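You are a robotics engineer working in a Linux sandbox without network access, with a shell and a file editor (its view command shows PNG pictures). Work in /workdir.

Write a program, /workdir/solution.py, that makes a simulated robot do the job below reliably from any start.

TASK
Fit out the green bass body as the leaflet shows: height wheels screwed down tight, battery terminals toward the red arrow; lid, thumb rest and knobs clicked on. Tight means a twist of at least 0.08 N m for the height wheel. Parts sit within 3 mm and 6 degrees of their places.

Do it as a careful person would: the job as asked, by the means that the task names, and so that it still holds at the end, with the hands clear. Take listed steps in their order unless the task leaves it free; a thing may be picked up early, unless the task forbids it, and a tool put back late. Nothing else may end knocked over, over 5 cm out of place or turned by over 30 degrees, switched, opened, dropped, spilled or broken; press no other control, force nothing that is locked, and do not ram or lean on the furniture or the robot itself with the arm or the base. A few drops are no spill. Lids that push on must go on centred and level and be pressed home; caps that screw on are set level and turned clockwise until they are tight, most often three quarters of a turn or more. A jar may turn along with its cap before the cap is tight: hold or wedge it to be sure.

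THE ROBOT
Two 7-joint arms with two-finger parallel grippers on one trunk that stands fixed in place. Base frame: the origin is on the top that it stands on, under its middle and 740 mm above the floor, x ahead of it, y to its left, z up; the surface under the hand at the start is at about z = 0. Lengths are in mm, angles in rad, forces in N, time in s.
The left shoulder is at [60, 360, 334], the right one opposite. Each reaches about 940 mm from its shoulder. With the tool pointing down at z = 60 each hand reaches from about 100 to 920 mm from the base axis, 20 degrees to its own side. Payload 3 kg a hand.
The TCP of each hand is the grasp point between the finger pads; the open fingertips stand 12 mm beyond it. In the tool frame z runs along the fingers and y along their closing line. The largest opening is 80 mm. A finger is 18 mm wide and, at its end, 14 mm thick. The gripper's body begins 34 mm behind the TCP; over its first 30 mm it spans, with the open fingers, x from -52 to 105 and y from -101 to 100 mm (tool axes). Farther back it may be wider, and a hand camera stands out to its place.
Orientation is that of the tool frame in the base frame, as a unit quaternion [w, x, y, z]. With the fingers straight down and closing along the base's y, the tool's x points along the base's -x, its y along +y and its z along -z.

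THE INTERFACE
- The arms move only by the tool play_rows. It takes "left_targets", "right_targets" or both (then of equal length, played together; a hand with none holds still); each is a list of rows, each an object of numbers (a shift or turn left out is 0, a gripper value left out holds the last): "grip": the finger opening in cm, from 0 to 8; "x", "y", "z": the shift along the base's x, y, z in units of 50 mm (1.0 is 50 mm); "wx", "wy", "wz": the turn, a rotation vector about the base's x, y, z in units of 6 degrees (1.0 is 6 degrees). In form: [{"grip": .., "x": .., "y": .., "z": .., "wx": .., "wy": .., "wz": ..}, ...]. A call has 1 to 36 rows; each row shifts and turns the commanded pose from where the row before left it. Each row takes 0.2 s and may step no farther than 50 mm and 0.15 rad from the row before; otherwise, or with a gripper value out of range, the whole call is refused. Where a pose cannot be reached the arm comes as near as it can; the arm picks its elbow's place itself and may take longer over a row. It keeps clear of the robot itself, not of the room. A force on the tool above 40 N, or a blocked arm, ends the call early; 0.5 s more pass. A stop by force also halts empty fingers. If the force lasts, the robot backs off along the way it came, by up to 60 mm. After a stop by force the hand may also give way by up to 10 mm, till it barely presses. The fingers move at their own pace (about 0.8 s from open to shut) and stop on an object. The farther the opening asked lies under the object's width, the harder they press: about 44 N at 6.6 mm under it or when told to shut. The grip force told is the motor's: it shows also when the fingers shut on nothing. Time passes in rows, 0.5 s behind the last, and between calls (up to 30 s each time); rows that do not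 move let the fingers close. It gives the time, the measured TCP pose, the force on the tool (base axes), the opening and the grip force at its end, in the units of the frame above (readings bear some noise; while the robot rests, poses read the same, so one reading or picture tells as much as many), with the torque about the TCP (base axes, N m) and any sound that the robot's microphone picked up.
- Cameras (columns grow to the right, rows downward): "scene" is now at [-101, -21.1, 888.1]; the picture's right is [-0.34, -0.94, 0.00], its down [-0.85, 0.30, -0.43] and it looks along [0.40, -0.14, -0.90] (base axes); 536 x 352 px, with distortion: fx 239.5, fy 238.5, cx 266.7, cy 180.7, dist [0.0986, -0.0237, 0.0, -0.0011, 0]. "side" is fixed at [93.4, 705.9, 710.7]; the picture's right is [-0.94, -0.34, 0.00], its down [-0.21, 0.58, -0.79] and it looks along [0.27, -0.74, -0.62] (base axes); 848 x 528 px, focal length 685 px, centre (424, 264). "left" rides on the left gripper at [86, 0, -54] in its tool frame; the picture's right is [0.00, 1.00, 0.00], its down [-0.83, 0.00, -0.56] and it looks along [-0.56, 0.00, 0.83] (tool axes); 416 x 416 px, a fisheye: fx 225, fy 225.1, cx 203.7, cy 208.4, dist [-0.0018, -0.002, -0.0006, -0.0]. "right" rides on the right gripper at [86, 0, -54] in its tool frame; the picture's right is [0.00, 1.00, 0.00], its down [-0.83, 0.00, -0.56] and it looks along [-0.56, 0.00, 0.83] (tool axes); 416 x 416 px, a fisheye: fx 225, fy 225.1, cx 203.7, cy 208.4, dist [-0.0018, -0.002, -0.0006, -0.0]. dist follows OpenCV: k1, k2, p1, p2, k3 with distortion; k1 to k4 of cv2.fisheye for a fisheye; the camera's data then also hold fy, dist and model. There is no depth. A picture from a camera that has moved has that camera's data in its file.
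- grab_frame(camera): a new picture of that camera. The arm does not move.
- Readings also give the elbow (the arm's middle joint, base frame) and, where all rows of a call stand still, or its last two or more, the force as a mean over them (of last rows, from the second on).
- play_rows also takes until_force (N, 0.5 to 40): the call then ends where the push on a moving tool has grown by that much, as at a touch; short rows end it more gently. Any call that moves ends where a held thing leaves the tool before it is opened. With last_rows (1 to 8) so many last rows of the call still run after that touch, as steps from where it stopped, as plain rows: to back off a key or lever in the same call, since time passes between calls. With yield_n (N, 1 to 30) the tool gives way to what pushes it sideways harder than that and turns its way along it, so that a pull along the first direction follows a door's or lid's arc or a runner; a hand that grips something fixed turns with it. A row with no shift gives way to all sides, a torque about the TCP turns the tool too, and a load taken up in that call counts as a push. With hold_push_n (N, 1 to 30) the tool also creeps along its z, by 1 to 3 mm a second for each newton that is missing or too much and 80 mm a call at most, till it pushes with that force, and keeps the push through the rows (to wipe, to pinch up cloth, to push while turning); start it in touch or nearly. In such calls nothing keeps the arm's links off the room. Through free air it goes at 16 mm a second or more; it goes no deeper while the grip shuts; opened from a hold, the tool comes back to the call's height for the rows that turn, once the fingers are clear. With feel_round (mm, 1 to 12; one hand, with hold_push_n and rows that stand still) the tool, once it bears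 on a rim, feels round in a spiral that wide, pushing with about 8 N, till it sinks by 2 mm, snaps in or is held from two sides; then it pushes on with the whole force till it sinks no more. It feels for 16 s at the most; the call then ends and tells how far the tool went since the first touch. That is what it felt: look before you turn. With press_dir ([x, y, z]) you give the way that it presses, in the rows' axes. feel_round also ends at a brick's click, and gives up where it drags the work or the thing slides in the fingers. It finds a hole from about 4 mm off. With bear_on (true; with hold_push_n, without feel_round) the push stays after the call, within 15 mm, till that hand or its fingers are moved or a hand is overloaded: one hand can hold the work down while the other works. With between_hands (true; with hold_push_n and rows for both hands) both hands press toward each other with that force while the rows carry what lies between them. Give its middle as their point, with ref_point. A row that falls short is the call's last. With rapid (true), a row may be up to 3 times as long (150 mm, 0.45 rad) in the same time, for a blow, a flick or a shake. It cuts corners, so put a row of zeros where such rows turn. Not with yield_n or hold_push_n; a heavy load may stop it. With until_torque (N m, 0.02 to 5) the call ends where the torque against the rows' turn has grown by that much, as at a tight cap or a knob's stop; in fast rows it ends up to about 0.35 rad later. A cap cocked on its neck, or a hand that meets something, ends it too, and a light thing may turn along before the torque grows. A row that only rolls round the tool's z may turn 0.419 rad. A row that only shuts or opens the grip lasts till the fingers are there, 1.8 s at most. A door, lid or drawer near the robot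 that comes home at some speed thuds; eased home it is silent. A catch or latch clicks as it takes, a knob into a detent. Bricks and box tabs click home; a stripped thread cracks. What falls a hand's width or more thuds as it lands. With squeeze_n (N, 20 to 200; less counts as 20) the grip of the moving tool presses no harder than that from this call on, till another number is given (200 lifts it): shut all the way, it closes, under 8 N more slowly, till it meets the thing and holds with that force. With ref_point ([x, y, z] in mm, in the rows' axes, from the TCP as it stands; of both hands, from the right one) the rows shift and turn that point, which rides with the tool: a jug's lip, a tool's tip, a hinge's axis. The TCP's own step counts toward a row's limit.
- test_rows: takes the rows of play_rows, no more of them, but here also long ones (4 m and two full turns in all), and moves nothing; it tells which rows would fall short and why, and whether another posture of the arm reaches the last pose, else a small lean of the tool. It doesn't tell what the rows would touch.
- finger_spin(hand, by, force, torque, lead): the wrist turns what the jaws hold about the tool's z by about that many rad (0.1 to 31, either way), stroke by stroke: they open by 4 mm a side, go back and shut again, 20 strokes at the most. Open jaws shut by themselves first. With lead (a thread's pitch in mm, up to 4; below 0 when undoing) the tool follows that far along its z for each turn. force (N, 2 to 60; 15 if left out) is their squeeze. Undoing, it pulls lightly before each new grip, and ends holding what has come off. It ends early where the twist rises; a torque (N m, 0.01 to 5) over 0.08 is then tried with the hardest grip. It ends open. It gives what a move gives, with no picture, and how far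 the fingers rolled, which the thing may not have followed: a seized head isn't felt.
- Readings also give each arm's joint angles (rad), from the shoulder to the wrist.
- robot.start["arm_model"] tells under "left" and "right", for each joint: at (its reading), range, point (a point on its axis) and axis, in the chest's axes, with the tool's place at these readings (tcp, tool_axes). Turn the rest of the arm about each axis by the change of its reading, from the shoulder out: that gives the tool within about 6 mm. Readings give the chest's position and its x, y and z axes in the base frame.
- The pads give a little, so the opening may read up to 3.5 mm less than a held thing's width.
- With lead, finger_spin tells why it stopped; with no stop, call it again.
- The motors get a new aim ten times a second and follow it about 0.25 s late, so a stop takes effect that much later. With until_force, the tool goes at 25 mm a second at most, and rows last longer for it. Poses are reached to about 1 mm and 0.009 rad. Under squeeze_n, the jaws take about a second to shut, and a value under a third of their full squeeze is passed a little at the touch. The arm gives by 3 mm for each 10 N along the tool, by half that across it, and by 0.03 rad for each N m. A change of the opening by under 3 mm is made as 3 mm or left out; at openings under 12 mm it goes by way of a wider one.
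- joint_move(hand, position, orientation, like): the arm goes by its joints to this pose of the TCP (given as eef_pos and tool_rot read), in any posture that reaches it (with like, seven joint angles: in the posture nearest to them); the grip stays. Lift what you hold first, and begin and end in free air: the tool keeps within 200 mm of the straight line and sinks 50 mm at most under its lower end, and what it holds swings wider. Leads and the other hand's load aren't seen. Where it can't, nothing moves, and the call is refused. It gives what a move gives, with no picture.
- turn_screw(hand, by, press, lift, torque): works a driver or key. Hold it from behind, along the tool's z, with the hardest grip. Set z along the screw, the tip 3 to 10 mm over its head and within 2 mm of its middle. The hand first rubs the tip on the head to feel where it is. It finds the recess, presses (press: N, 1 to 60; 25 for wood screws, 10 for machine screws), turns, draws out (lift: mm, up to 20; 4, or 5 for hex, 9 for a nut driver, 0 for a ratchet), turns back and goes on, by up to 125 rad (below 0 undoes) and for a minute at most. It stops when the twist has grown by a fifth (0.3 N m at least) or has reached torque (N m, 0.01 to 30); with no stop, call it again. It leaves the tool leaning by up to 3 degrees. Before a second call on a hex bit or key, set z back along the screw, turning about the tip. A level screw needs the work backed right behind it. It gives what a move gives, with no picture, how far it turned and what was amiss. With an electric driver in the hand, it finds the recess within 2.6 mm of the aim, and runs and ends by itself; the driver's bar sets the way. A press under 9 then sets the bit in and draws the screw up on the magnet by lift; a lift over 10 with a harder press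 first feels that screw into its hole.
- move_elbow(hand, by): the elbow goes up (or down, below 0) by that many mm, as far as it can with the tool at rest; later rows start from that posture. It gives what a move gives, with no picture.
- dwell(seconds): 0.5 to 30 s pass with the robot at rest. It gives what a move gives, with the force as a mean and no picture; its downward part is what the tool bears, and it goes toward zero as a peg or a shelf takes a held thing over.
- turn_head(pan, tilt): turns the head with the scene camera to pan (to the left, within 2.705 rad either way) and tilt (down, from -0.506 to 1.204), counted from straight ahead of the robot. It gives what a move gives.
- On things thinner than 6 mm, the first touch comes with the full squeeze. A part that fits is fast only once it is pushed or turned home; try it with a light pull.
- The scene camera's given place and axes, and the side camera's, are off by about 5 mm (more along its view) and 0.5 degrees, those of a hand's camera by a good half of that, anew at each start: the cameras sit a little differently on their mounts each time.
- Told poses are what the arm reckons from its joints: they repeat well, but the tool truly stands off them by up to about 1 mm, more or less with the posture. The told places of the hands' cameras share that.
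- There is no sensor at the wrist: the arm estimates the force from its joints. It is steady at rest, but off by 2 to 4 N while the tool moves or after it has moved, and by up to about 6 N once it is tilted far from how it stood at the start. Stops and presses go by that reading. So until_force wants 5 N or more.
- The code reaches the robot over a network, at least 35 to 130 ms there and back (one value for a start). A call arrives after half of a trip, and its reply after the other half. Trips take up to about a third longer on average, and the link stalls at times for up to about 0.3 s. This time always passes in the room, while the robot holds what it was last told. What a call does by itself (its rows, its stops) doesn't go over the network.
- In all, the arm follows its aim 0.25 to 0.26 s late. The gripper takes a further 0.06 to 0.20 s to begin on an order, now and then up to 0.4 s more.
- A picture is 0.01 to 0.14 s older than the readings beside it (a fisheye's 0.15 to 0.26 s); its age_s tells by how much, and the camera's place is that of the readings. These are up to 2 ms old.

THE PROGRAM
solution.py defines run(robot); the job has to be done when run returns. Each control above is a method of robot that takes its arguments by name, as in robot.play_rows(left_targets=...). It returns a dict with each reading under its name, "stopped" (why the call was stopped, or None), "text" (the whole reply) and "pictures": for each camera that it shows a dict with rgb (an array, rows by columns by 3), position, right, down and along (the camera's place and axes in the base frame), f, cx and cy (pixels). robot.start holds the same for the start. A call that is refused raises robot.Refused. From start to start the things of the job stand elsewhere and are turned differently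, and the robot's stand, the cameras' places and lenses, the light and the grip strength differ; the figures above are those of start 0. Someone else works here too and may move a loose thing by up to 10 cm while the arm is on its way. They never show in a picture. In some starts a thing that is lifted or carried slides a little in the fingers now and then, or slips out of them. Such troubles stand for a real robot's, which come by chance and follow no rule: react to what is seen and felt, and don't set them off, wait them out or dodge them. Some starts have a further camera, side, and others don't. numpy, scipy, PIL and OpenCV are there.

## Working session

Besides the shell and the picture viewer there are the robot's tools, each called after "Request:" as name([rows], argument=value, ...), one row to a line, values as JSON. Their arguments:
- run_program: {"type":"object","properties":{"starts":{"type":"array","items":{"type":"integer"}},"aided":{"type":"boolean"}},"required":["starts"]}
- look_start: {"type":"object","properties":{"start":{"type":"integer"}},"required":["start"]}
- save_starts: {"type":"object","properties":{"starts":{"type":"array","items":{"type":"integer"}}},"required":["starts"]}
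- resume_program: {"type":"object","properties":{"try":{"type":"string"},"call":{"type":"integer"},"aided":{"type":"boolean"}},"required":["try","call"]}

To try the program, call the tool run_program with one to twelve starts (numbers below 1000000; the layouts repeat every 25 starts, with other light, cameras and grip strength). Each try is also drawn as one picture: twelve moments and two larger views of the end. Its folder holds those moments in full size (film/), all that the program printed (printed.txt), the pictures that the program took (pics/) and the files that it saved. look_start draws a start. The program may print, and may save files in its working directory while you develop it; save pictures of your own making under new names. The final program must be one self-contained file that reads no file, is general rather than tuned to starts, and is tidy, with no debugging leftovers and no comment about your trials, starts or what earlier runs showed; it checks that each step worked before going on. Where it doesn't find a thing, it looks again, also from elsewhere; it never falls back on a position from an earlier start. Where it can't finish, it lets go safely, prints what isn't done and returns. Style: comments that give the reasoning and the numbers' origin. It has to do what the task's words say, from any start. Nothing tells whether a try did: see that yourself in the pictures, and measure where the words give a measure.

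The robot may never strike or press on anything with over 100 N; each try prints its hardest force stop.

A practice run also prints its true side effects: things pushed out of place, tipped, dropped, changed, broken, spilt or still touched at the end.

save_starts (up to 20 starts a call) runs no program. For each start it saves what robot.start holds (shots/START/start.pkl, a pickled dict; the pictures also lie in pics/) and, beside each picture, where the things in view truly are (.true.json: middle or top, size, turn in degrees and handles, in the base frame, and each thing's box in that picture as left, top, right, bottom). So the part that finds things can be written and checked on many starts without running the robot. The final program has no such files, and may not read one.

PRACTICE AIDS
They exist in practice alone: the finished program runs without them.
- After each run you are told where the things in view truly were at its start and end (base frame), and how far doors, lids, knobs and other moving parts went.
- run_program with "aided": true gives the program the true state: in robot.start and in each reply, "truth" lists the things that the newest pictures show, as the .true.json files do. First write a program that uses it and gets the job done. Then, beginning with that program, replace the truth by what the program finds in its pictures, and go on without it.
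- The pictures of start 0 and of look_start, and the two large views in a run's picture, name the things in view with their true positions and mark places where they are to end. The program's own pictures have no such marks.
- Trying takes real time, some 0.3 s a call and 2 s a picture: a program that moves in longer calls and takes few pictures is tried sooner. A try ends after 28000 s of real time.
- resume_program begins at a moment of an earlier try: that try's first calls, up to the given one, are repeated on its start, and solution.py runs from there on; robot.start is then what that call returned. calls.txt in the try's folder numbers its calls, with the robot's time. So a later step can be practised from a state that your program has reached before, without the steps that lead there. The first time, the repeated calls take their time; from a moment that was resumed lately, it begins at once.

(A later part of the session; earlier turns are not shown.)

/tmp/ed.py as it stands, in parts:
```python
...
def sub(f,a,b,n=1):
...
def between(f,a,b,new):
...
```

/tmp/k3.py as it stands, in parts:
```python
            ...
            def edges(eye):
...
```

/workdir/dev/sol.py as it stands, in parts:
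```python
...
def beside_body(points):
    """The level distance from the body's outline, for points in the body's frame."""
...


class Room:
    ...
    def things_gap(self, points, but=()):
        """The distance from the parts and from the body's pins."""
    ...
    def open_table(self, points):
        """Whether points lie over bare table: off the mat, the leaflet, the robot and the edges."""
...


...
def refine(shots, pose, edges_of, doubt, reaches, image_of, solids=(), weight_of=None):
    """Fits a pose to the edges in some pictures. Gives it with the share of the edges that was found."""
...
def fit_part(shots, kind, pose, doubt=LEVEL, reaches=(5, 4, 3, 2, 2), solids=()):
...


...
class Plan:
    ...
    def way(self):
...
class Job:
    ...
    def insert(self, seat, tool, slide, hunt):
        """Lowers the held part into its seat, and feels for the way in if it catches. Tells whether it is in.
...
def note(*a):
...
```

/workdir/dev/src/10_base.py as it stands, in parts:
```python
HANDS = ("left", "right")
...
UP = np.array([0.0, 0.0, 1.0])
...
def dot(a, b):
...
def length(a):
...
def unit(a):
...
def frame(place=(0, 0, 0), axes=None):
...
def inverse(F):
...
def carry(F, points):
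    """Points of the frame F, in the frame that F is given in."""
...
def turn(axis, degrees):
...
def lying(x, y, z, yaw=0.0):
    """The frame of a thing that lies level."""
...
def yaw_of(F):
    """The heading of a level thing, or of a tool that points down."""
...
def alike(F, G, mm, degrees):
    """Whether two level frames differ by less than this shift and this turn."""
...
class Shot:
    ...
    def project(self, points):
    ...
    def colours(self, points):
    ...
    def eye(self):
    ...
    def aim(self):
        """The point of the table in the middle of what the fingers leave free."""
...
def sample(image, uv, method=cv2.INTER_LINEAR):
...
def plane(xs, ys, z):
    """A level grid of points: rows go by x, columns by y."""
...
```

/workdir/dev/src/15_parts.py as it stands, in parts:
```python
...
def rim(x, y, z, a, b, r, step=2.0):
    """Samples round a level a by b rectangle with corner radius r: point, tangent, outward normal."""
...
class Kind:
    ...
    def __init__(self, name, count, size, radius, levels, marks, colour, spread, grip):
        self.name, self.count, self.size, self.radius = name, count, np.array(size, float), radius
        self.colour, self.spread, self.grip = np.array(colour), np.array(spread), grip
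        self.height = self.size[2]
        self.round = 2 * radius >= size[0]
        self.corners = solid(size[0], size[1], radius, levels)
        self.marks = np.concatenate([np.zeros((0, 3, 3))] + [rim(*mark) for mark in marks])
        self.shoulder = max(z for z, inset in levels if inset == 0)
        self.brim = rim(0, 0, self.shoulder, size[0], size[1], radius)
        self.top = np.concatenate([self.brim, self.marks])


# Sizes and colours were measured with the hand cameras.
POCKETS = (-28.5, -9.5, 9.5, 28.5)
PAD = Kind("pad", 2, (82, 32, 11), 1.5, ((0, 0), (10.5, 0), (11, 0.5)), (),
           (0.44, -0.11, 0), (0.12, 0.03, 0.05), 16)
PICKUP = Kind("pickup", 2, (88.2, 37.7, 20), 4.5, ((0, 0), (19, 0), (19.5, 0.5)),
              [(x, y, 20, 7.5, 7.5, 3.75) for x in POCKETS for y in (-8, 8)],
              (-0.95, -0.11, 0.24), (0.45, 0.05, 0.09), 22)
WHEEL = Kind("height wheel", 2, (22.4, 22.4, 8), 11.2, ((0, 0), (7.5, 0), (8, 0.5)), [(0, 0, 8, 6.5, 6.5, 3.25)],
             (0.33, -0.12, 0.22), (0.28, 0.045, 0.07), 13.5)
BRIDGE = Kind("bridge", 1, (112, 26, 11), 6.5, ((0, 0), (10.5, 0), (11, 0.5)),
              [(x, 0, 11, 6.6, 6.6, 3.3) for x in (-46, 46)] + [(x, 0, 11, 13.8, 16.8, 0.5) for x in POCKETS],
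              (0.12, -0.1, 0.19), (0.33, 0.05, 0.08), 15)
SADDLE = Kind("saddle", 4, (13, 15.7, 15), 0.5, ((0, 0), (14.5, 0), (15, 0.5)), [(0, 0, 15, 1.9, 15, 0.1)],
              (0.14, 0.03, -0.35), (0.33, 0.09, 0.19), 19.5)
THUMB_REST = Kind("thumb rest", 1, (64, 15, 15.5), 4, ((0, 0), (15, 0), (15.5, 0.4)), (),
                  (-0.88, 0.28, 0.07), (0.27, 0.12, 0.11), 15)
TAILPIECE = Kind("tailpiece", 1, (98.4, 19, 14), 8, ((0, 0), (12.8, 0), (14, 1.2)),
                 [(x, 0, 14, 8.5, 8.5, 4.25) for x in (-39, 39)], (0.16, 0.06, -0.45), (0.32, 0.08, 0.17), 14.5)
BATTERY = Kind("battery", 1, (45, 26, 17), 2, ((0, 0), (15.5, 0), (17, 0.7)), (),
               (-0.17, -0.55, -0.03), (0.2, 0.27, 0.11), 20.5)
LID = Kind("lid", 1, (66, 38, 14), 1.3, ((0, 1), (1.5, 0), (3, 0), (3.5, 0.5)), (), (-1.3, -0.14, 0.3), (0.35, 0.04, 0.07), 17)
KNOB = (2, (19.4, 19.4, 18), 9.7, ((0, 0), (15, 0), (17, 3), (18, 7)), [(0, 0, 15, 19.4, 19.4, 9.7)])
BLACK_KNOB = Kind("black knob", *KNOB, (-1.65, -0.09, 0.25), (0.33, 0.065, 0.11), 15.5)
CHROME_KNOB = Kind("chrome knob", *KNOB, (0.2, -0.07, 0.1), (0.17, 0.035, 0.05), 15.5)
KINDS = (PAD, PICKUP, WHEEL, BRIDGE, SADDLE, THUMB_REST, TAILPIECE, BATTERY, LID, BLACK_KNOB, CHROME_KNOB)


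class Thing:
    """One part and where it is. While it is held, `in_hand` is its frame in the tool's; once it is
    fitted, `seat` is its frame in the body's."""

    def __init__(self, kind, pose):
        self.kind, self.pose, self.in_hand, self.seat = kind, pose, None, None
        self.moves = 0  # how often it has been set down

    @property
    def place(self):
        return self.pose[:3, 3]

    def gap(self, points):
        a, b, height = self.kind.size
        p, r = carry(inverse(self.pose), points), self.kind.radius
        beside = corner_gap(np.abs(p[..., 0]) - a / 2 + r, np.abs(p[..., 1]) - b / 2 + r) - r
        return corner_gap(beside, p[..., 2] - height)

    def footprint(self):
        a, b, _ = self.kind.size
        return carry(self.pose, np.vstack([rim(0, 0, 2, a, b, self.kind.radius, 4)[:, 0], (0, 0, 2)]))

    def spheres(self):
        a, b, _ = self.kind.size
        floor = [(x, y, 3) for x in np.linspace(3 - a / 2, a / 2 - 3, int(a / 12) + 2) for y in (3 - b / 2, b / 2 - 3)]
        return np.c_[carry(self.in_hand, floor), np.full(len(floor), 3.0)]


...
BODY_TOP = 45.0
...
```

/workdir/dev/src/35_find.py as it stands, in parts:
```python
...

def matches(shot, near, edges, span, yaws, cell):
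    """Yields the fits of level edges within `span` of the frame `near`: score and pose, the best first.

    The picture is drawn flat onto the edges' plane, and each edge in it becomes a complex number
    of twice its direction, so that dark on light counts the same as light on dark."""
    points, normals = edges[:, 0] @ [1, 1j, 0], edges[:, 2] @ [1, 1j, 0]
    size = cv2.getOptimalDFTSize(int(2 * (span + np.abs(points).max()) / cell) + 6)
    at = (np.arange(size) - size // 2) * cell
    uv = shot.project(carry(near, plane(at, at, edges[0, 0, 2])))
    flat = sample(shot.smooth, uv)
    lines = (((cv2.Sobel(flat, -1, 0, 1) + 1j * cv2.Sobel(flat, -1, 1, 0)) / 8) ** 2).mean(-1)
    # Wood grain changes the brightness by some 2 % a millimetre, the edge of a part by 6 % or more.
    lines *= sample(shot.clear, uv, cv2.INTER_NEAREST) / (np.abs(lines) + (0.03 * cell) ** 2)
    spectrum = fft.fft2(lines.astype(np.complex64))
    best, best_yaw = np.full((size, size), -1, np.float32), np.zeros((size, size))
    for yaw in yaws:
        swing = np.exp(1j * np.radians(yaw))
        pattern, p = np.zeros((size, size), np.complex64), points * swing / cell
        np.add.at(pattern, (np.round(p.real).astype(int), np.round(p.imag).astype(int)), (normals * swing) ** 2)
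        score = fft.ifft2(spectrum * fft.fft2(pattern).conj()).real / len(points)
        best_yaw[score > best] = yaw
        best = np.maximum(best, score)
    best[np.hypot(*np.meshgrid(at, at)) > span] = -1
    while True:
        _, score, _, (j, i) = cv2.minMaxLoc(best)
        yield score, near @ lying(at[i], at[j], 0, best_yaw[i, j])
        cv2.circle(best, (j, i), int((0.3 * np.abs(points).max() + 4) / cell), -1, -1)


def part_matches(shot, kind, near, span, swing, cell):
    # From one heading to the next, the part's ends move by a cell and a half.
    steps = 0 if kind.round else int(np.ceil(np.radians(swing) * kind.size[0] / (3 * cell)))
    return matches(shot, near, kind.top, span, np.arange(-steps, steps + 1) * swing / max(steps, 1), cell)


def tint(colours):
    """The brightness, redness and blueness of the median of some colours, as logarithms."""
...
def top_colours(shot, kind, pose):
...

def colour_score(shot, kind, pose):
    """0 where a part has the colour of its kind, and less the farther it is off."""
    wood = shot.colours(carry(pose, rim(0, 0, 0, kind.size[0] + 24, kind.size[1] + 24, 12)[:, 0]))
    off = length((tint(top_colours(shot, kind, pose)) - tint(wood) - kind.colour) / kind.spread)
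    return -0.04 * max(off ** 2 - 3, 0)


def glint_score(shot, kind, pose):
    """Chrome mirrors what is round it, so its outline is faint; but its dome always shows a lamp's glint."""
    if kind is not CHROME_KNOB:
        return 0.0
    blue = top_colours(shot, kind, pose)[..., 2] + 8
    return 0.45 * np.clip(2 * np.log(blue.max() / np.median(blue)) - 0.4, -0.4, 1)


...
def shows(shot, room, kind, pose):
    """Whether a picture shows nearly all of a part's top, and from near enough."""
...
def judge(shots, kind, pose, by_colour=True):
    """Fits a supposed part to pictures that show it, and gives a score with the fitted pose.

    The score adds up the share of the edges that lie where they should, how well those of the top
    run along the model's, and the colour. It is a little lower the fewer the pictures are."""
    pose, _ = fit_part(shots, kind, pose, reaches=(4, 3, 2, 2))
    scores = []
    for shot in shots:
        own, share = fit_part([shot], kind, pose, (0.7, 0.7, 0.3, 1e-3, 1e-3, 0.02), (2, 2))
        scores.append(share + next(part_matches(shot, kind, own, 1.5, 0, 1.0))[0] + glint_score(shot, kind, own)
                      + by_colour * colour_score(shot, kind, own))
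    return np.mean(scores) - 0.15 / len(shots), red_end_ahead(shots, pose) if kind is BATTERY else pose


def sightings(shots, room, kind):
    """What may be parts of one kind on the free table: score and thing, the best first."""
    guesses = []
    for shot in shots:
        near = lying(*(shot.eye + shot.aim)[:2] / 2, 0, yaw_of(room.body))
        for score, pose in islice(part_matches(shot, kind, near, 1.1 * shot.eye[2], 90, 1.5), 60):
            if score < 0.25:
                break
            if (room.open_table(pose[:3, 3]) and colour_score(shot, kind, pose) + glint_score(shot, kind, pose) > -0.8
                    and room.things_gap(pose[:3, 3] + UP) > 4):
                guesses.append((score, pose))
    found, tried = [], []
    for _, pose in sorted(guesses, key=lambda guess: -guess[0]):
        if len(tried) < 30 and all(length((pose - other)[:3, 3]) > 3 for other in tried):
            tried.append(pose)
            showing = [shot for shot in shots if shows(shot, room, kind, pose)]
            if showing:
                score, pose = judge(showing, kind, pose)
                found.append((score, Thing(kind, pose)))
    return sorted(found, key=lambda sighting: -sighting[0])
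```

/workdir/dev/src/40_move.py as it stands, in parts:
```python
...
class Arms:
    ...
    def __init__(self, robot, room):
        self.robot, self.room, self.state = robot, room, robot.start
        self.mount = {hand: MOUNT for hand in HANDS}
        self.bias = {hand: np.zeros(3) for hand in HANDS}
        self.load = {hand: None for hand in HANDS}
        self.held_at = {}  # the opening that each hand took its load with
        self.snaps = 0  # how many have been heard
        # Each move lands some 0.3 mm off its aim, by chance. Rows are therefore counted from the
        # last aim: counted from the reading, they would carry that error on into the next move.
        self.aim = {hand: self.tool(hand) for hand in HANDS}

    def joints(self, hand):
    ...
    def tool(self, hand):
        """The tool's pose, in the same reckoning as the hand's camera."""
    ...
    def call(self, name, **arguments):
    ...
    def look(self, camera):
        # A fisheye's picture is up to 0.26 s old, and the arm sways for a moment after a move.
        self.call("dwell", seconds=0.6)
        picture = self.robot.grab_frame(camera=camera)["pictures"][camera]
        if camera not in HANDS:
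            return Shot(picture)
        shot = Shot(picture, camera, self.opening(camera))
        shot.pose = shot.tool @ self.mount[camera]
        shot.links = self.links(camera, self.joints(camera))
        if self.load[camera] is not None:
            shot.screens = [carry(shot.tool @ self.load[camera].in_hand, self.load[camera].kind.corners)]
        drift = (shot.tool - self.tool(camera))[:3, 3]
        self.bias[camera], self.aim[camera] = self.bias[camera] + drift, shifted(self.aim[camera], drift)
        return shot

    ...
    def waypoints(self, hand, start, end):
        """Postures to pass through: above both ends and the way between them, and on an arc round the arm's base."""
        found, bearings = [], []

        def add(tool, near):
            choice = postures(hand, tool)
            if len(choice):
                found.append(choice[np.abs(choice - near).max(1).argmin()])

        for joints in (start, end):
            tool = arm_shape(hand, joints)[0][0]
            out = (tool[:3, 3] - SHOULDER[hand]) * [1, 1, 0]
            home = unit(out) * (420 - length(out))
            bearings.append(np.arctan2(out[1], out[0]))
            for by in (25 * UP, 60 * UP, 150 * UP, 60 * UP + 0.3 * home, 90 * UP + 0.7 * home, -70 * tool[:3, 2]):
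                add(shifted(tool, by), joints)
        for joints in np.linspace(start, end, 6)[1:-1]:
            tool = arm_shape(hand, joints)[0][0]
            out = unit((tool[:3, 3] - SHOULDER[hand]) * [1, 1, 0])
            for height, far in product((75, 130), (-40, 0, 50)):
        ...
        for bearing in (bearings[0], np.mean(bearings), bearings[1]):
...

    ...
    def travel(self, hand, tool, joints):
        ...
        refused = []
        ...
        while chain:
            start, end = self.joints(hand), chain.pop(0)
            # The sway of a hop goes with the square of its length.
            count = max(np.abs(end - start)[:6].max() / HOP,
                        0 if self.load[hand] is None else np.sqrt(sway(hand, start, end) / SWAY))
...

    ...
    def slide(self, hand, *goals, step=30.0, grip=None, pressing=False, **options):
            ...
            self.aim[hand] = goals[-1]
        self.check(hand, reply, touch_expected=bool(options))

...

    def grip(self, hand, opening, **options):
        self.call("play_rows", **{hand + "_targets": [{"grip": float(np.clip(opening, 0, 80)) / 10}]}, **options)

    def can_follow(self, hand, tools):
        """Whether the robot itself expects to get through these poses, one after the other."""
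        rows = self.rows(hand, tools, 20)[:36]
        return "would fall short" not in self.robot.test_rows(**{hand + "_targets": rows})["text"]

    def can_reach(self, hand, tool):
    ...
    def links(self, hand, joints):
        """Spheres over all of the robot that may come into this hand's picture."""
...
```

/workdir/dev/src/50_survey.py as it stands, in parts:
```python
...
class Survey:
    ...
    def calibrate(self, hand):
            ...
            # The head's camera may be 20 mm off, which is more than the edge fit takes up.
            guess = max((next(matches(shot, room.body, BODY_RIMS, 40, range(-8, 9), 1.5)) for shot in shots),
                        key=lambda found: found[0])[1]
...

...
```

```bash
cd /workdir/dev; sed -n 250,470p src/60_job.py; cat devtail.py; cat sumry.sh; cat /tmp/ed.py
```

```text
    def let_go(self, hand, wider):
        arms = self.arms
        thing, arms.load[hand] = arms.load[hand], None
        thing.pose, thing.in_hand = arms.tool(hand) @ thing.in_hand, None
        arms.grip(hand, max(arms.held_at[hand], jaw_span(thing.kind) if thing.kind is PAD else 0) + wider)

    def rise(self, hand):
        """Takes a hand straight up to where it can travel from."""
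        place = self.arms.aim[hand][:3, 3]
        height = OVER_BODY if beside_body(carry(inverse(self.room.body), place)) < 60 else 65
        if place[2] < height:
            self.arms.shift(hand, (height - place[2]) * UP, step=10)

    def free_hand(self):
        """Gets the working hand empty and into free air."""
        arms, hand = self.arms, self.hand
        thing = arms.load[hand]
        if thing is not None and not arms.holds(hand):
            self.let_go(hand, 14)
            self.lose(thing)
        self.rise(hand)
        if arms.load[hand] is not None:
            self.set_down()

    def recover(self):
        """Gets the hand free and the list of things right again."""
        self.free_hand()
        if self.lost_at:
            self.arms.grip(self.hand, 80)
            places, self.lost_at = self.lost_at, []
            # Whoever moves things here moves them by 10 cm at the most.
            self.survey.search(places, 110)

    def stand_back(self):
        """Lets go of what may still be held, and takes both hands out of the way."""
        arms = self.arms
        try:
            self.free_hand()
        except Trouble as why:
            print(f"The {self.hand} hand lets go where it is: {why}")
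        for hand in (self.hand, OTHER[self.hand]):
            try:
                if arms.load[hand] is not None:
                    arms.shift(hand, (TIP - arms.aim[hand][2, 3]) * UP, step=4, until_force=7)
                    self.let_go(hand, 14)
                self.rise(hand)
                arms.park(hand)
            except Trouble as why:
                print(f"The {hand} arm stays where it is: {why}")

    # -- fitting parts

    def seat_way(self, hand, seat, in_hand, near=None):
        """The cost, the posture and the seat's frame for the best of the ways that a part fits."""
        best = (np.inf, None, None)
        for swing in (0,) if seat.kind is BATTERY else range(0, 360, 30 if seat.kind.round else 180):
            pose = seat.pose @ lying(0, 0, 0, swing)
            tool = self.survey.body[hand] @ pose @ inverse(in_hand)
            cost, joints = self.arms.posture(hand, [self.over(tool), shifted(tool, seat.rest * UP)], near)
            cost += self.planner.doubt(hand, tool)
            if cost < best[0]:
                best = cost, joints, pose
        return best

    @staticmethod
    def above(tool):
        return shifted(tool, (OVER_BODY - tool[2, 3]) * UP)

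    @staticmethod
    def over(tool):
        """Beyond and above a pose at a seat, where the camera sees the seat from nearly straight above."""
        return shifted(tool, turn("z", yaw_of(tool)) @ [60, 0, OVER_BODY - tool[2, 3]])

    def seat_cost(self, seat):
        """Gives a function: how much worse a hand with a hold works at this seat than the best one would.

        Feeling a part into place takes an easy posture, so strain counts threefold there."""
        def key(hold):
            return seat.kind is BATTERY and abs(yaw_of(hold.way[-1])) > 90

        holds = {key(hold): hold for hold in plain_holds(seat.kind)}
        costs = {(hand, way): self.seat_way(hand, seat, inverse(hold.way[-1]))[0] for hand in HANDS for way, hold in holds.items()}
        least = min(*costs.values(), 20)
        return lambda hand, hold: 3 * (costs[hand, key(hold)] - least)

    def seat_frame(self, shot, hand, seat):
        """The body's frame, as this picture has it round the seat."""
        body = self.survey.body[hand]
        fitted = [thing for thing in self.room.things if thing.seat is not None]
        solids = {thing: carry(body @ thing.seat, thing.kind.corners) for thing in fitted}
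        found, share = fit_body([shot], body, seat.pose[:3, 3], list(solids.values()))
        note("body", (inverse(body @ seat.pose) @ found @ seat.pose)[:3, 3], share)
        if seat.kind is SADDLE:
            # The pockets leave a saddle 0.4 mm a side, less than the bridge has on its posts.
            bridge = next(thing for thing in fitted if thing.kind is BRIDGE)
            pose, share = fit_part([shot], BRIDGE, found @ bridge.seat, solids=[solids[thing] for thing in fitted if thing.kind is SADDLE])
            note("bridge", (inverse(found @ bridge.seat) @ pose)[:3, 3], share)
            found = pose @ inverse(bridge.seat)
        return found

    def put(self, thing, seat):
        """Takes the held part to its seat, makes it fast there and lets go."""
        arms, hand, kind = self.arms, self.hand, thing.kind
        _, joints, pose = self.seat_way(hand, seat, thing.in_hand, arms.joints(hand))
        if joints is None:
            raise NoWay(f"the {hand} arm can't reach the seat")
        tool = self.survey.body[hand] @ pose @ inverse(thing.in_hand)
        over = self.over(tool)
        try:
            arms.travel(hand, over, joints)
            if not arms.can_follow(hand, [self.above(tool), shifted(tool, seat.rest * UP)]):
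                raise NoWay(f"the {hand} arm can't get down to the seat that way")
        except NoWay:
            self.planner.bar(hand, tool)
            raise
        for attempt in range(3):
            shot = arms.look(hand)
            slide = 0 if kind in DROPPED_IN else slide_in_hand(shot.unscreened(), kind, thing.in_hand @ self.seen_off)
            if slide: note("SLID", kind.name, slide)
            goal = self.seat_frame(shot, hand, seat) @ pose
            tool = goal @ inverse(thing.in_hand)
            # The last 7 mm are felt, which leaves room for a slide after that look.
            arms.slide(hand, self.above(tool), shifted(tool, (seat.entry + slide + 7) * UP), step=15)
            snaps = arms.snaps
            if self.insert(seat, tool, slide, attempt > 0) and (not seat.click or self.click_on(tool, snaps)):
                break
            arms.slide(hand, self.above(arms.aim[hand]), over, step=10)
        else:
            self.planner.bar(hand, tool)
            raise Trouble("it would not go home")
        note("in at", (inverse(tool) @ arms.tool(hand))[:2, 3], "yaw", yaw_of(tool) - yaw_of(self.room.body))
        self.let_go(hand, 12)
        thing.pose, thing.seat = self.room.body @ pose, pose
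        if kind is WHEEL:
            self.screw_down(goal)
        arms.slide(hand, self.above(arms.aim[hand]), step=12)
        arms.slide(hand, self.over(tool), grip=80)
        shot = arms.look(hand)
        found, share = refine([shot], goal, lambda eye: kind.top, (3, 3, 0.2, 1e-3, 1e-3, 1e-3 if kind.round else 0.1),
                              (6, 4, 3, 2, 2), lambda shot: shot.rgb)
        off = inverse(goal) @ found
        note("SEATED", kind.name, off[:3, 3], yaw_of(off), share)

    def insert(self, seat, tool, slide, hunt):
        """Lowers the held part into its seat, and feels for the way in if it catches. Tells whether it is in.

        A part that has slid down in the fingers by `slide` may touch down that much sooner."""
        arms, hand = self.arms, self.hand
        # An aim 1.5 mm too deep makes sure of the touch, with under 5 N.
        bottom = tool[2, 3] + seat.rest - (0 if seat.kind in DROPPED_IN else 1.5)
        # Heights are right to about 1 mm. What is pressed or screwed home only has to be well on its pin.
        allowed = slide + max(1.6, (seat.entry - seat.rest) / 2 if seat.click else 3 if seat.kind is WHEEL else 0)

        def goes_in():
            if arms.aim[hand][2, 3] > bottom + 1:
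                arms.shift(hand, (bottom - arms.aim[hand][2, 3]) * UP, step=1.2, until_force=7)
            short = arms.tool(hand)[2, 3] - tool[2, 3] - seat.rest
            note("down", short, (inverse(tool) @ arms.tool(hand))[:2, 3], arms.force(hand), bool(arms.state["stopped"]))
            return short < allowed

        if goes_in():
            return True
        arms.shift(hand, 0 * UP, hold_push_n=8, feel_round=3)
        if goes_in():
            return True
        for x, y in ((0.8, 0), (-0.8, 0), (0, 0.7), (0, -0.7), (1.6, 0), (-1.6, 0)) if hunt else ():
            start = shifted(tool @ lying(x, y, 0), (seat.entry + slide + 2) * UP)
            arms.slide(hand, shifted(arms.aim[hand], max((start - arms.aim[hand])[2, 3], 2) * UP), start, step=4)
            if goes_in():
                return True
        return False

    def click_on(self, tool, snaps):
        """Presses harder by steps of 4 N till the part snaps home, and tells whether it did.

        The stiffest part needs 26 N. An aim 11.5 mm beyond the tool presses with 35 N."""
        arms, hand, trace = self.arms, self.hand, []
        for _ in range(15):
            trace.append((round(float((arms.tool(hand) - tool)[2, 3]), 1), round(float(arms.force(hand)[2]))))
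            if arms.snaps > snaps or (arms.tool(hand) - arms.aim[hand])[2, 3] > 11.5:
                break
            arms.shift(hand, -1.3 * UP, until_force=40)
            if arms.state["stopped"]:
                break
        note("press", trace, arms.snaps > snaps)
        arms.shift(hand, (arms.tool(hand) - arms.aim[hand])[2, 3] * UP, step=4)
        return arms.snaps > snaps

    def screw_down(self, goal):
        """Spins a wheel down its post till it takes 0.15 N m, nearly twice what is asked."""
        arms, hand, rolled, tight = self.arms, self.hand, 0.0, 0
        for _ in range(12):
            # The hand wanders from stroke to stroke, so it is set back after every turn. With the
            # fingertips 4 mm over the body they have the wheel all its way down, and touch nothing else.
            arms.aim[hand] = arms.tool(hand)
            arms.slide(hand, tool_at(goal[:3, 3] + (TIP + 4) * UP, yaw_of(arms.tool(hand))), step=4, grip=WHEEL.size[0] + 12)
            reply = arms.call("finger_spin", hand=hand, by=7, force=15, torque=0.15, lead=1.25)
            rolled += reply["fingers rolled"]
            note("spin", (arms.tool(hand) - goal)[:3, 3], rolled, (reply["stopped"] or "")[:30], arms.opening(hand))
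            # The thread is four turns long. A stop much sooner has to come twice.
            tight = tight + 1 if "twist" in (reply["stopped"] or "") else 0
            if tight > (rolled < 20):
                arms.aim[hand] = arms.tool(hand)
                return
        arms.aim[hand] = arms.tool(hand)
        print("A height wheel has not come tight.")


def run(robot):
    job = Job(robot)
    done = 0
    try:
        job.survey.begin()
        for seat in SEATS:
            job.fit(seat)
            done += 1
    except Trouble as why:
        print(f"Stopped: {why}. Not fitted: " + ", ".join(seat.kind.name for seat in SEATS[done:]))
    if job.room.body is not None:
        job.stand_back()


# ================================================================ development only
import os, pickle, time, json, sys, traceback
cv2.setNumThreads(1)
np.set_printoptions(precision=2, suppress=True, linewidth=190)
_LOG = {}
_print = print
def _fmt(a):
    if isinstance(a, (float, np.floating)): return f"{a:.2f}"
    return str(a)
def note(*a):
    if 'f' in _LOG: _print(f"[{_LOG['spy'].n} t={_LOG['spy'].t:.0f} s{_LOG.get('k',0)}]", *map(_fmt, a), file=_LOG['f'], flush=True)
def print(*a, **k):
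    note("!!", *a); _LOG.setdefault('out', []).append(' '.join(map(str, a)))
class _Spy:
    def __init__(s, robot):
        s._r = robot; s.start = robot.start; s.Refused = robot.Refused; s.n = 0; s.t = 0; s.log = open('spy.txt', 'w'); s.truth = None
    def __getattr__(s, name):
        f = getattr(s._r, name)
        def g(**k):
            short = {a: (f'{len(b)} rows {json.dumps({x: round(y, 3) for x, y in b[0].items() if abs(y) > 1e-4})}' if a.endswith('_targets') else (np.round(b, 2).tolist() if isinstance(b, (list, tuple, float)) else b)) for a, b in k.items()}
            s.n += 1
            try: r = f(**k)
            except s.Refused as e:
                _print(s.n, 'REFUSED', name, short, e, file=s.log, flush=True); note('REFUSED', name, str(e)[:100]); raise
            s.truth = r.get('truth') or s.truth
            h = k.get('hand') or k.get('camera') or ('left' if 'left_targets' in k else 'right')
            info = ''
            if h in ('left', 'right') and h + '_eef_pos' in r:
                info = f"pos {r[h+'_eef_pos']} F {r[h+'_wrist_force']} w {r[h+'_gripper_width']} g {r[h+'_grasp_force']}"
                if 'like' in k: info += f" dq {np.abs(np.array(k['like'])-r[h+'_joint angles']).max():.2f}"
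            extra = ' | '.join(l for l in r.get('text', '').split('\n') if l and not l.startswith(('time_s', 'left_', 'right_', 'chest', 'head pan', 'truth')))
            s.t = r.get('time_s', s.t)
            _print(f"{s.n} t={s.t} {name} {short} -> {info} {extra if name != 'grab_frame' else ''}", file=s.log, flush=True)
            if r.get('stopped') and 'until_force' not in k and name != 'finger_spin' or 'thud' in extra: note('STOP', name, extra[:300])
            return r
        return g
_run, _look, _fit, _approach = run, Arms.look, Job.fit, Job.approach
def _look2(self, camera):
    shot = _look(self, camera); _LOG['k'] = _LOG.get('k', 0) + 1
    if 'f' in _LOG:
        d = dict(shot.__dict__); d['rgb'] = shot.rgb.astype(np.uint8); load = self.load.get(camera)
        pickle.dump(dict(shot=d, n=_LOG['spy'].n, load=load and (load.kind.name, load.in_hand), truth=_LOG['spy'].truth, body=self.room.body, leaflet=self.room.leaflet,
                         things=[(t.kind.name, t.pose, t.seat) for t in self.room.things if t.in_hand is None]), open(f"shots/{_LOG['k']}.pkl", 'wb'))
        if load and _LOG['spy'].truth:
            T = shot.tool @ load.in_hand; c = carry(T, (0, 0, load.kind.height / 2))
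            t = min(_LOG['spy'].truth, key=lambda t: length(t['centre'] - c)); d = (t['centre'] - c) @ shot.tool[:3, :3]
            if length(d) < 25 and (length(d) > 2.2 or t['tilt'] > 1): note('TRUE-IN-HAND', t['name'], d, 'tilt', t['tilt'])
    return shot
Arms.look = _look2
def _fit2(self, seat):
    note('==', SEATS.index(seat), seat.kind.name, 'things', len(self.room.things))
    if 'f' in _LOG:
        pickle.dump(dict(body=self.survey.body, room=self.room.body, leaflet=self.room.leaflet, mount=self.arms.mount, bias=self.arms.bias, n=_LOG['spy'].n,
                         things=[(t.kind.name, t.pose, t.seat) for t in self.room.things]), open(f"state{SEATS.index(seat)}.pkl", 'wb'))
    _LOG['done'] = SEATS.index(seat); r = _fit(self, seat); _LOG['done'] += 1
    return r
Job.fit = _fit2
def _approach2(self, plan):
    T = plan.way[-1]
    note('plan', plan.thing.kind.name, plan.thing.place[:2].round(), plan.hand, 'plain' if plan.hold.plain else 'awkward' if plan.drag is None else f'drag {plan.drag.round()}',
         f"cost {plan.cost:.1f} yaw {yaw_of(T):.0f} lean {np.degrees(np.arcsin(-T[2,0])):.0f} open {plan.hold.opening:.0f}")
    return _approach(self, plan)
Job.approach = _approach2
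def run(robot):
    os.makedirs('shots', exist_ok=True)
    _LOG.update(f=open('notes.txt', 'w'), spy=_Spy(robot)); t0 = time.time()
    try:
        globals().get('_experiment', _run)(_LOG['spy'])
    except Exception:
        note(traceback.format_exc()); _print(traceback.format_exc()[-600:])
    _print('done', _LOG.get('done'), 'troubles', len(_LOG.get('out', [])), 'sim', _LOG['spy'].t, 'real', round(time.time() - t0), [o[:70] for o in _LOG.get('out', [])[-2:]])
#!/bin/bash
# troubles of a run
for d in /workdir/runs/$1_start*; do echo "=== $(basename $d)"; grep -E "!!|SLID|STOP|RESYNC|met |Traceback|Error" $d/notes.txt | grep -v "was refused" | sed 's/[a-z]* joints allow[^|]*|//' | cut -c1-${2:-150}; grep -c REFUSED $d/notes.txt; done
import re
def sub(f,a,b,n=1):
    p='/workdir/dev/src/'+f; s=open(p).read()
    assert s.count(a)>=1,(f,a[:60]); assert n==0 or s.count(a)==n,(f,s.count(a),a[:60])
    open(p,'w').write(s.replace(a,b))
def between(f,a,b,new):
    p='/workdir/dev/src/'+f; s=open(p).read()
    i=s.index(a); j=s.index(b,i) if b else len(s)
    open(p,'w').write(s[:i]+new+s[j:])
```

```bash
cd /workdir/runs; for f in */spy.txt; do grep -n "left the" $f | while read l; do echo "$(dirname $f) $(echo $l | sed -E 's/\{.*\} -> //; s/F \[[^]]*\]//' | cut -c1-210)"; done; done | head -40; cat /workdir/dev/rs.py; sed -n 1,60p /workdir/dev/showfit.py
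```

```text
013_start31 809:809 t=1198.9 play_rows pos [277.1, -320.1, 67.8]  w 0.0 g 25.6 left joints allow a turn about the tool's z of: [6.283, 0.0] | stopped in row 4 (left hand): the held thing left the tool; the commanded pose i
021_start79 108:108 t=169.7 play_rows pos [275.0, -72.6, 73.0]  w 12.2 g 0.1 right joints allow a turn about the tool's z of: [5.061, -2.269] | stopped in row 8 (right hand): the held thing left the tool; the commanded pos
021_start81 715:715 t=1194.4 play_rows pos [575.6, 381.1, 60.4]  w 0.0 g 30.5 left joints allow a turn about the tool's z of: [2.967, -4.189] | stopped in row 4 (left hand): the held thing left the tool; the commanded pose
021_start81 2211:2211 t=4149.9 joint_move pos [223.0, 191.4, 122.9]  w 0.0 g 30.1 dq 0.07 heard: thud | stopped (right hand): the held thing left the tool; the commanded pose is now the measured one
021_start83 391:391 t=748.2 joint_move pos [371.4, 89.1, 122.0]  w 0.0 g 21.3 dq 0.08 stopped (right hand): the held thing left the tool; the commanded pose is now the measured one
021_start84 198:198 t=293.3 play_rows pos [603.9, -299.1, 60.0]  w 0.0 g 23.5 right joints allow a turn about the tool's z of: [1.047, -6.109] | stopped in row 2 (right hand): the held thing left the tool; the commanded po
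021_start84 222:222 t=323.7 play_rows pos [617.4, -266.8, 67.5]  w 0.0 g 25.0 right joints allow a turn about the tool's z of: [3.84, -3.142] | stopped in row 4 (right hand): the held thing left the tool; the commanded pos
021_start84 413:413 t=790.5 play_rows pos [570.3, 371.4, 63.6]  w 0.0 g 25.1 left joints allow a turn about the tool's z of: [3.665, -3.491] | stopped in row 4 (left hand): the held thing left the tool; the commanded pose 
"""load shots saved by devtail"""
import sys,pickle,glob,re; sys.path.insert(0,'/workdir/dev')
from showfit import *
def rshot(run,k,n):
    D=pickle.load(open(f'/workdir/runs/{run:03d}_start{k}/shots/{n}.pkl','rb'))
    s=Shot.__new__(Shot); s.__dict__.update({a:b for a,b in D['shot'].items() if a not in('clear','smooth')}); s.rgb=s.rgb.astype(np.float32)
    return s,D
def notes(run,k): return open(f'/workdir/runs/{run:03d}_start{k}/notes.txt').read().split('\n')
def crop(shot,centre,half=50,zoom=4):
    c=shot.project(np.array([centre]))[0]
    M=np.array([[-zoom,0,zoom*(half+c[0])],[0,-zoom,zoom*(half+c[1])]])
    im=cv2.warpAffine(shot.rgb,M,(2*half*zoom,2*half*zoom),flags=cv2.INTER_CUBIC)
    return np.clip(255*(np.maximum(im,0)/np.percentile(im,99.5))**.8,0,255).astype(np.uint8)
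from builtins import print
import sys,pickle; sys.path.insert(0,'/workdir/dev')
import sol
from sol import *
from harness import *
KIND={k.name:k for k in sol.__dict__.values() if isinstance(k,Kind)}
def overlay(shot,pose,edges,centre,half=60,zoom=4,solids=(),image=None):
    uv,across,_=in_picture(shot,pose,edges); c=shot.project(np.array([centre]))[0]
    M=np.array([[-zoom,0,zoom*(half+c[0])],[0,-zoom,zoom*(half+c[1])]])
    im=cv2.warpAffine(shot.rgb,M,(2*half*zoom,2*half*zoom),flags=cv2.INTER_CUBIC)
    im=np.clip(255*(np.maximum(im,0)/np.percentile(im,99.5))**.8,0,255).astype(np.uint8)
    clear=clear_pixels(shot,solids); ok=sample(clear,uv,cv2.INTER_NEAREST)>0
    off,st=find_edges(shot.rgb if image is None else image,uv,across,2)
    for u,o,f,t in zip(uv,ok,off,st):
        if o:
            p=M@np.r_[u,1]; cv2.circle(im,(int(p[0]*8),int(p[1]*8)),10,(0,255,0) if abs(f)<.5 and t>4 else (255,0,255),-1,cv2.LINE_AA,shift=3)
    return im
def sheet(ims,n=4,path='/tmp/a.png'):
    ims=list(ims)
    while len(ims)%n: ims.append(ims[0]*0)
    cv2.imwrite(path,np.vstack([np.hstack(ims[i:i+n]) for i in range(0,len(ims),n)])[...,::-1])
```

```bash
cd /workdir/dev; cp -r src /tmp/src_021; cat > /tmp/e1.py <<'EOF'
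import sys; sys.path.insert(0,'/tmp')
from ed import *
# ---- parts
sub('15_parts.py','''        self.top = np.concatenate([self.brim, self.marks])

''','''        self.top = np.concatenate([self.brim, self.marks])
        # The other ways that the part may lie after a fall are kinds of their own, its `rests`.
        self.upright, self.up, self.rests, self.hollow = self, UP, [self], None

    def add_rests(self, turns, hollow=None):
        """Adds the ways that the part lies after these turns. A `hollow` that shows dark tells them apart:
        it is given by points in it, points beside it, and the way that it faces."""
        self.hollow = hollow and [np.array(part, float) for part in hollow]
        for axis, degrees in turns:
            rest, axes, on_head = copy(self), turn(axis, degrees).round(), degrees == 180
            rest.size, rest.up, rest.round = np.abs(axes) @ self.size, axes[:, 2], self.round and on_head
            a, b, rest.height = rest.size
            move = frame(rest.height / 2 * UP, axes) @ frame(-self.height / 2 * UP)
            rest.corners, rest.radius = carry(move, self.corners), self.radius if on_head else 0.5
            rest.shoulder = rest.height / 2 if self.round and not on_head else rest.height
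            rest.top = rest.brim = rim(0, 0, rest.shoulder, a, b, rest.radius)
            rest.marks, rest.grip = self.marks[:0], 16
            rest.hollow = hollow and [carry(move, hollow[0]), carry(move, hollow[1]), axes @ hollow[2]]
            self.rests.append(rest)


def bores(xs, inner, outer):
    """Holes in a part's underside, as a hollow: rings of points with these two radii."""
    ring = rim(0, 0, 0, 2, 2, 1, 1)[:, 0]
    return *(np.vstack([radius * ring + (x, 0, 0) for x in xs]) for radius in (inner, outer)), -UP

''')
sub('15_parts.py','(0.45, 0.05, 0.09), 22)','(0.45, 0.05, 0.09), 23)')
sub('15_parts.py','(0.32, 0.08, 0.17), 14.5)','(0.32, 0.08, 0.17), 15.5)')
sub('15_parts.py','''BLACK_KNOB, CHROME_KNOB)

''','''BLACK_KNOB, CHROME_KNOB)

# The flat, long parts come to rest as they were. Wheel and battery are the same on both faces.
SADDLE.add_rests((("y", 90), ("x", 90), ("y", 180)), ([(0, y, 15) for y in range(-5, 6)],
                                                      [(x, y, 15) for x in (-3.5, 3.5) for y in range(-5, 6)], UP))
THUMB_REST.add_rests((("x", 90), ("x", 180)), bores((-20, 20), 0.8, 4.5))
BLACK_KNOB.add_rests((("y", 90), ("y", 180)), bores([0], 1.5, 6))
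CHROME_KNOB.add_rests((("y", 90), ("y", 180)), bores([0], 1.5, 6))
WHEEL.add_rests([("y", 90)])
BATTERY.add_rests([("x", 90)])

''')
sub('15_parts.py','''        self.moves = 0  # how often it has been set down
''','''        self.moves = 0  # how often it has been set down
        self.fell = False  # whether it has yet to be seen upright on the table since a fall
''')
sub('15_parts.py','''    def gap(self, points):''','''    @property
    def on_body(self):
        return self.place[2] > 20

    def gap(self, points):''')

# ---- find
between('35_find.py','def matches(','    spectrum =','''def matches(shots, near, edges, span, yaws, cell):
    """Yields the fits of level edges within `span` of the frame `near`: score and pose, the best first.

    The pictures are drawn flat onto the edges' plane, and each edge in them becomes a complex number
    of twice its direction, so that dark on light counts the same as light on dark."""
    points, normals = edges[:, 0] @ [1, 1j, 0], edges[:, 2] @ [1, 1j, 0]
    size = cv2.getOptimalDFTSize(int(2 * (span + np.abs(points).max()) / cell) + 6)
    at, lines = (np.arange(size) - size // 2) * cell, 0
    for shot in shots:
        uv = shot.project(carry(near, plane(at, at, edges[0, 0, 2])))
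        flat = sample(shot.smooth, uv)
        slopes = (((cv2.Sobel(flat, -1, 0, 1) + 1j * cv2.Sobel(flat, -1, 1, 0)) / 8) ** 2).mean(-1)
        # Wood grain changes the brightness by some 2 % a millimetre, the edge of a part by 6 % or more.
        lines += slopes * sample(shot.clear, uv, cv2.INTER_NEAREST) / (np.abs(slopes) + (0.03 * cell) ** 2) / len(shots)
''')
sub('35_find.py','def part_matches(shot, kind','def part_matches(shots, kind')
sub('35_find.py','return matches(shot, near','return matches(shots, near')
between('35_find.py','def colour_score(','def glint_score','''def colour_score(shot, kind, pose, anywhere=False):
    """0 where a part has the colour of its kind, and less the farther it is off.

    The colour is taken against the wood round the part. For a part that may lie `anywhere`, it is taken
    against the wood as this camera has seen it before, which leaves the brightness less certain."""
    if anywhere:
        wood, spread = shot.wood - (0.25, 0, 0), np.hypot(kind.spread, (0.3, 0.02, 0.03))
    else:
        around = rim(0, 0, 0, kind.size[0] + 24, kind.size[1] + 24, 12)[:, 0]
        wood, spread = tint(shot.colours(carry(pose, around))), kind.spread
    off = length((tint(top_colours(shot, kind, pose)) - wood - kind.colour) / spread)
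    return -0.04 * max(off ** 2 - 3, 0)


def hollow_score(shots, kind, pose):
    """Above 0 where a part's groove or bores show dark as they would if it lay this way, below 0 where they don't."""
    if kind.hollow is None:
        return 0.0
    inside, beside, facing = kind.hollow
    contrasts = [(tint(shot.colours(carry(pose, beside))) - tint(shot.colours(carry(pose, inside))))[0]
                 for shot in shots if dot(pose[:3, :3] @ facing, unit(shot.eye - pose[:3, 3])) > 0.35]
    return np.clip(np.mean(contrasts) - 0.3, -0.4, 0.5) if contrasts else 0.0


''')
sub('35_find.py','if kind is not CHROME_KNOB:','if kind.upright is not CHROME_KNOB:')
sub('35_find.py','next(part_matches(shot, kind, own','next(part_matches([shot], kind, own')
sub('35_find.py','islice(part_matches(shot, kind, near','islice(part_matches([shot], kind, near')
open('src/35_find.py','a').write('''

def may_lie_at(room, pose):
    """Whether a loose part can be at this pose: on the body or beside it, and where no other thing is."""
    beside = beside_body(carry(inverse(room.body), pose[:3, 3]))
    return (beside < 0 if pose[2, 3] > 20 else beside > 0) and room.things_gap(carry(pose, 4 * UP)) > 0


def glimpses(shots, room, kind):
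    """The places where a fallen part of one kind may be, the likeliest first."""
    guesses, places = [], []
    for shot, rest, level in product(shots, kind.rests, (0, BODY_TOP + 4)):
        near = lying(*(shot.eye + shot.aim)[:2] / 2, level)
        for score, pose in islice(part_matches([shot], rest, near, 1.1 * (shot.eye[2] - level), 90, 1.5), 40):
            if may_lie_at(room, pose) and shows(shot, room, rest, pose):
                guesses.append((score + colour_score(shot, rest, pose, True) + glint_score(shot, rest, pose), pose[:3, 3]))
    for score, place in sorted(guesses, key=lambda guess: -guess[0]):
        if score > 0.25 and all(length(place - other) > 20 for other in places):
            places.append(place)
    return places


def fallen_fits(shots, room, kind, place, span):
    """Yields the ways that a part may lie near one place, from pictures of it from all sides: score and thing.

    On the body it may lie in a cavity, on a fitted part or aslant, so height and tilt are left free."""
    levels = [0]
    if beside_body(carry(inverse(room.body), place)) < span:
        levels += range(27, 70, 6)
    for rest in kind.rests:
        guesses = [(score + np.mean([colour_score(shot, rest, pose, True) for shot in shots]), pose) for level in levels
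                   for score, pose in islice(part_matches(shots, rest, lying(*place[:2], level), span, 90, 1.0), 4)
                   if may_lie_at(room, pose)]
        # Its outline leaves open which way its top points, and the saddle's is all but square.
        swings = range(0, 180 if rest.up[2] else 360, 90 if kind is SADDLE else 180)
        for (_, guess), swing in product(sorted(guesses, key=lambda guess: -guess[0])[:2], swings):
            pose, _ = fit_part(shots, rest, guess @ lying(0, 0, 0, swing), (3, 3, 3, 0.1, 0.1, 0.15), (6, 5, 4, 3, 2))
            if pose[2, 2] > 0.99:
                pose = lying(*pose[:2, 3], 0 if room.open_table(pose[:3, 3]) else pose[2, 3], yaw_of(pose))
            score, pose = judge(shots, rest, pose, by_colour=False)
            colour = np.mean([colour_score(shot, rest, pose, True) for shot in shots])
            note("fit", kind.name, rest.up, pose[:3, 3], yaw_of(pose), np.degrees(np.arccos(min(pose[2, 2], 1))), score, colour, hollow_score(shots, rest, pose))
            yield score + colour + hollow_score(shots, rest, pose), Thing(rest, pose)


def shows_seated(shot, kind, pose):
    """Whether a picture shows a part's top where it is at this pose, to 2 mm and 4 degrees."""
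    found, share = refine([shot], pose, lambda eye: kind.top, (3, 3, 0.2, 1e-3, 1e-3, 1e-3 if kind.round else 0.1),
                          (6, 4, 3, 2, 2), lambda shot: shot.rgb)
    note("SEATED", kind.name, (inverse(pose) @ found)[:3, 3], yaw_of(inverse(pose) @ found), share, colour_score(shot, kind, found, True))
    return alike(pose, found, 2, 4) and share + colour_score(shot, kind, found, True) > 0.35
''')

# ---- move
sub('40_move.py','''        self.snaps = 0  # how many have been heard
''','''        self.snaps = 0  # how many have been heard
        self.wood = {}  # the table's tint in each hand's camera
        self.trail = {hand: [] for hand in HANDS}  # the last postures, which always offer a way back
''')
sub('40_move.py','''        shot.links = self.links(camera, self.joints(camera))
''','''        shot.links, shot.wood = self.links(camera, self.joints(camera)), self.wood.get(camera)
''')
sub('40_move.py','found, bearings = [], []','found, bearings = list(self.trail[hand]), []')
sub('40_move.py','''            start, end = self.joints(hand), chain.pop(0)
''','''            start, end = self.joints(hand), chain.pop(0)
            self.trail[hand] = self.trail[hand][-7:] + [start]
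''')
sub('40_move.py','touch_expected=bool(options))','touch_expected=pressing or bool(options))')
between('40_move.py','    def grip(','    def can_follow','''    def grip(self, hand, opening, **options):
        """Moves the jaws. Where a fingertip bears on something, that may stop them; the arm has then given way."""
        for _ in range(2):
            if not self.call("play_rows", **{hand + "_targets": [{"grip": float(np.clip(opening, 0, 80)) / 10}]}, **options)["stopped"]:
                return
            self.aim[hand] = self.tool(hand)

''')
sub('50_survey.py','next(matches(shot, room.body','next(matches([shot], room.body')
EOF
python /tmp/e1.py; grep -n "part_matches(" src/*.py; cat harness.py | head -40
```

```text
src/35_find.py:79:def part_matches(shots, kind, near, span, swing, cell):
src/35_find.py:155:        scores.append(share + next(part_matches([shot], kind, own, 1.5, 0, 1.0))[0] + glint_score(shot, kind, own)
src/35_find.py:165:        for score, pose in islice(part_matches([shot], kind, near, 1.1 * shot.eye[2], 90, 1.5), 60):
src/35_find.py:193:        for score, pose in islice(part_matches([shot], rest, near, 1.1 * (shot.eye[2] - level), 90, 1.5), 40):
src/35_find.py:211:                   for score, pose in islice(part_matches(shots, rest, lying(*place[:2], level), span, 90, 1.0), 4)
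src/60_job.py:126:        guesses = [pose for _, pose in islice(part_matches(shots[-1], kind, before, span, swing, 1.0), 3)]
src/60_job.py:128:            guesses.append(next(part_matches(shots[-1], kind, before @ lying(0, 0, 0, 90), span, 45, 1.0))[1])
import pickle,time,json,numpy as np
np.set_printoptions(precision=2,suppress=True,linewidth=190)
class Spy:
    """logs calls; keeps last truth"""
    def __init__(s,robot,verbose=False):
        s._r=robot; s.start=robot.start; s.Refused=robot.Refused; s.truth={}; s.verbose=verbose; s.n=0; s.log=open('spy.txt','w'); s.t=0
        s._note(robot.start)
    def _note(s,r):
        s.last_truth=r.get('truth')
    def __getattr__(s,name):
        f=getattr(s._r,name)
        def g(**k):
            short={a:(f'{len(b)} rows {json.dumps({x:round(y,3) for x,y in b[0].items() if abs(y)>1e-4})}' if a.endswith('_targets') else (np.round(b,2).tolist() if isinstance(b,(list,tuple,float)) else b)) for a,b in k.items()}
            s.n+=1
            try: r=f(**k)
            except s.Refused as e:
                print('REFUSED',name,short,e); print(s.n,'REFUSED',name,short,e,file=s.log,flush=True); raise
            s._note(r)
            h=k.get('hand') or k.get('camera') or ('left' if 'left_targets' in k else 'right')
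            info=''
            if h in('left','right') and h+'_eef_pos' in r:
                info=f"pos {r[h+'_eef_pos']} F {r[h+'_wrist_force']} w {r[h+'_gripper_width']} g {r[h+'_grasp_force']}"
                if 'like' in k: info+=f" dq {np.abs(np.array(k['like'])-r[h+'_joint angles']).max():.2f}"
            known=('time_s','left_','right_','chest','head pan','truth')
            extra=' | '.join(l for l in r.get('text','').split('\n') if l and not l.startswith(known) or 'mean' in l)
            s.t=r.get('time_s',s.t)
            line=f"{s.n} t={s.t} {name} {short} -> {info} {extra if name!='grab_frame' else ''}"
            print(line,file=s.log,flush=True)
            if s.verbose and name not in('grab_frame','joint_move') or r.get('stopped'): print(line[:420])
            return r
        return g
def pack(shot):
    d=dict(shot.__dict__); d['rgb']=shot.rgb.astype(np.uint8); return d
def unpack(d,Shot):
    s=Shot.__new__(Shot); s.__dict__.update(d); s.rgb=s.rgb.astype(np.float32); return s
def truth_things(tr,S):
    K={'pickup pad':(S.PAD,90),'soapbar pickup':(S.PICKUP,90),'bridge bar':(S.BRIDGE,90),'saddle':(S.SADDLE,90),'tailpiece':(S.TAILPIECE,90),
       'nine-volt battery':(S.BATTERY,0),'height wheel':(S.WHEEL,0),'battery lid':(S.LID,0),'wooden thumb rest':(S.THUMB_REST,0),'black knurled knob':(S.BLACK_KNOB,0)}
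    out=[]
    for t in tr:
```

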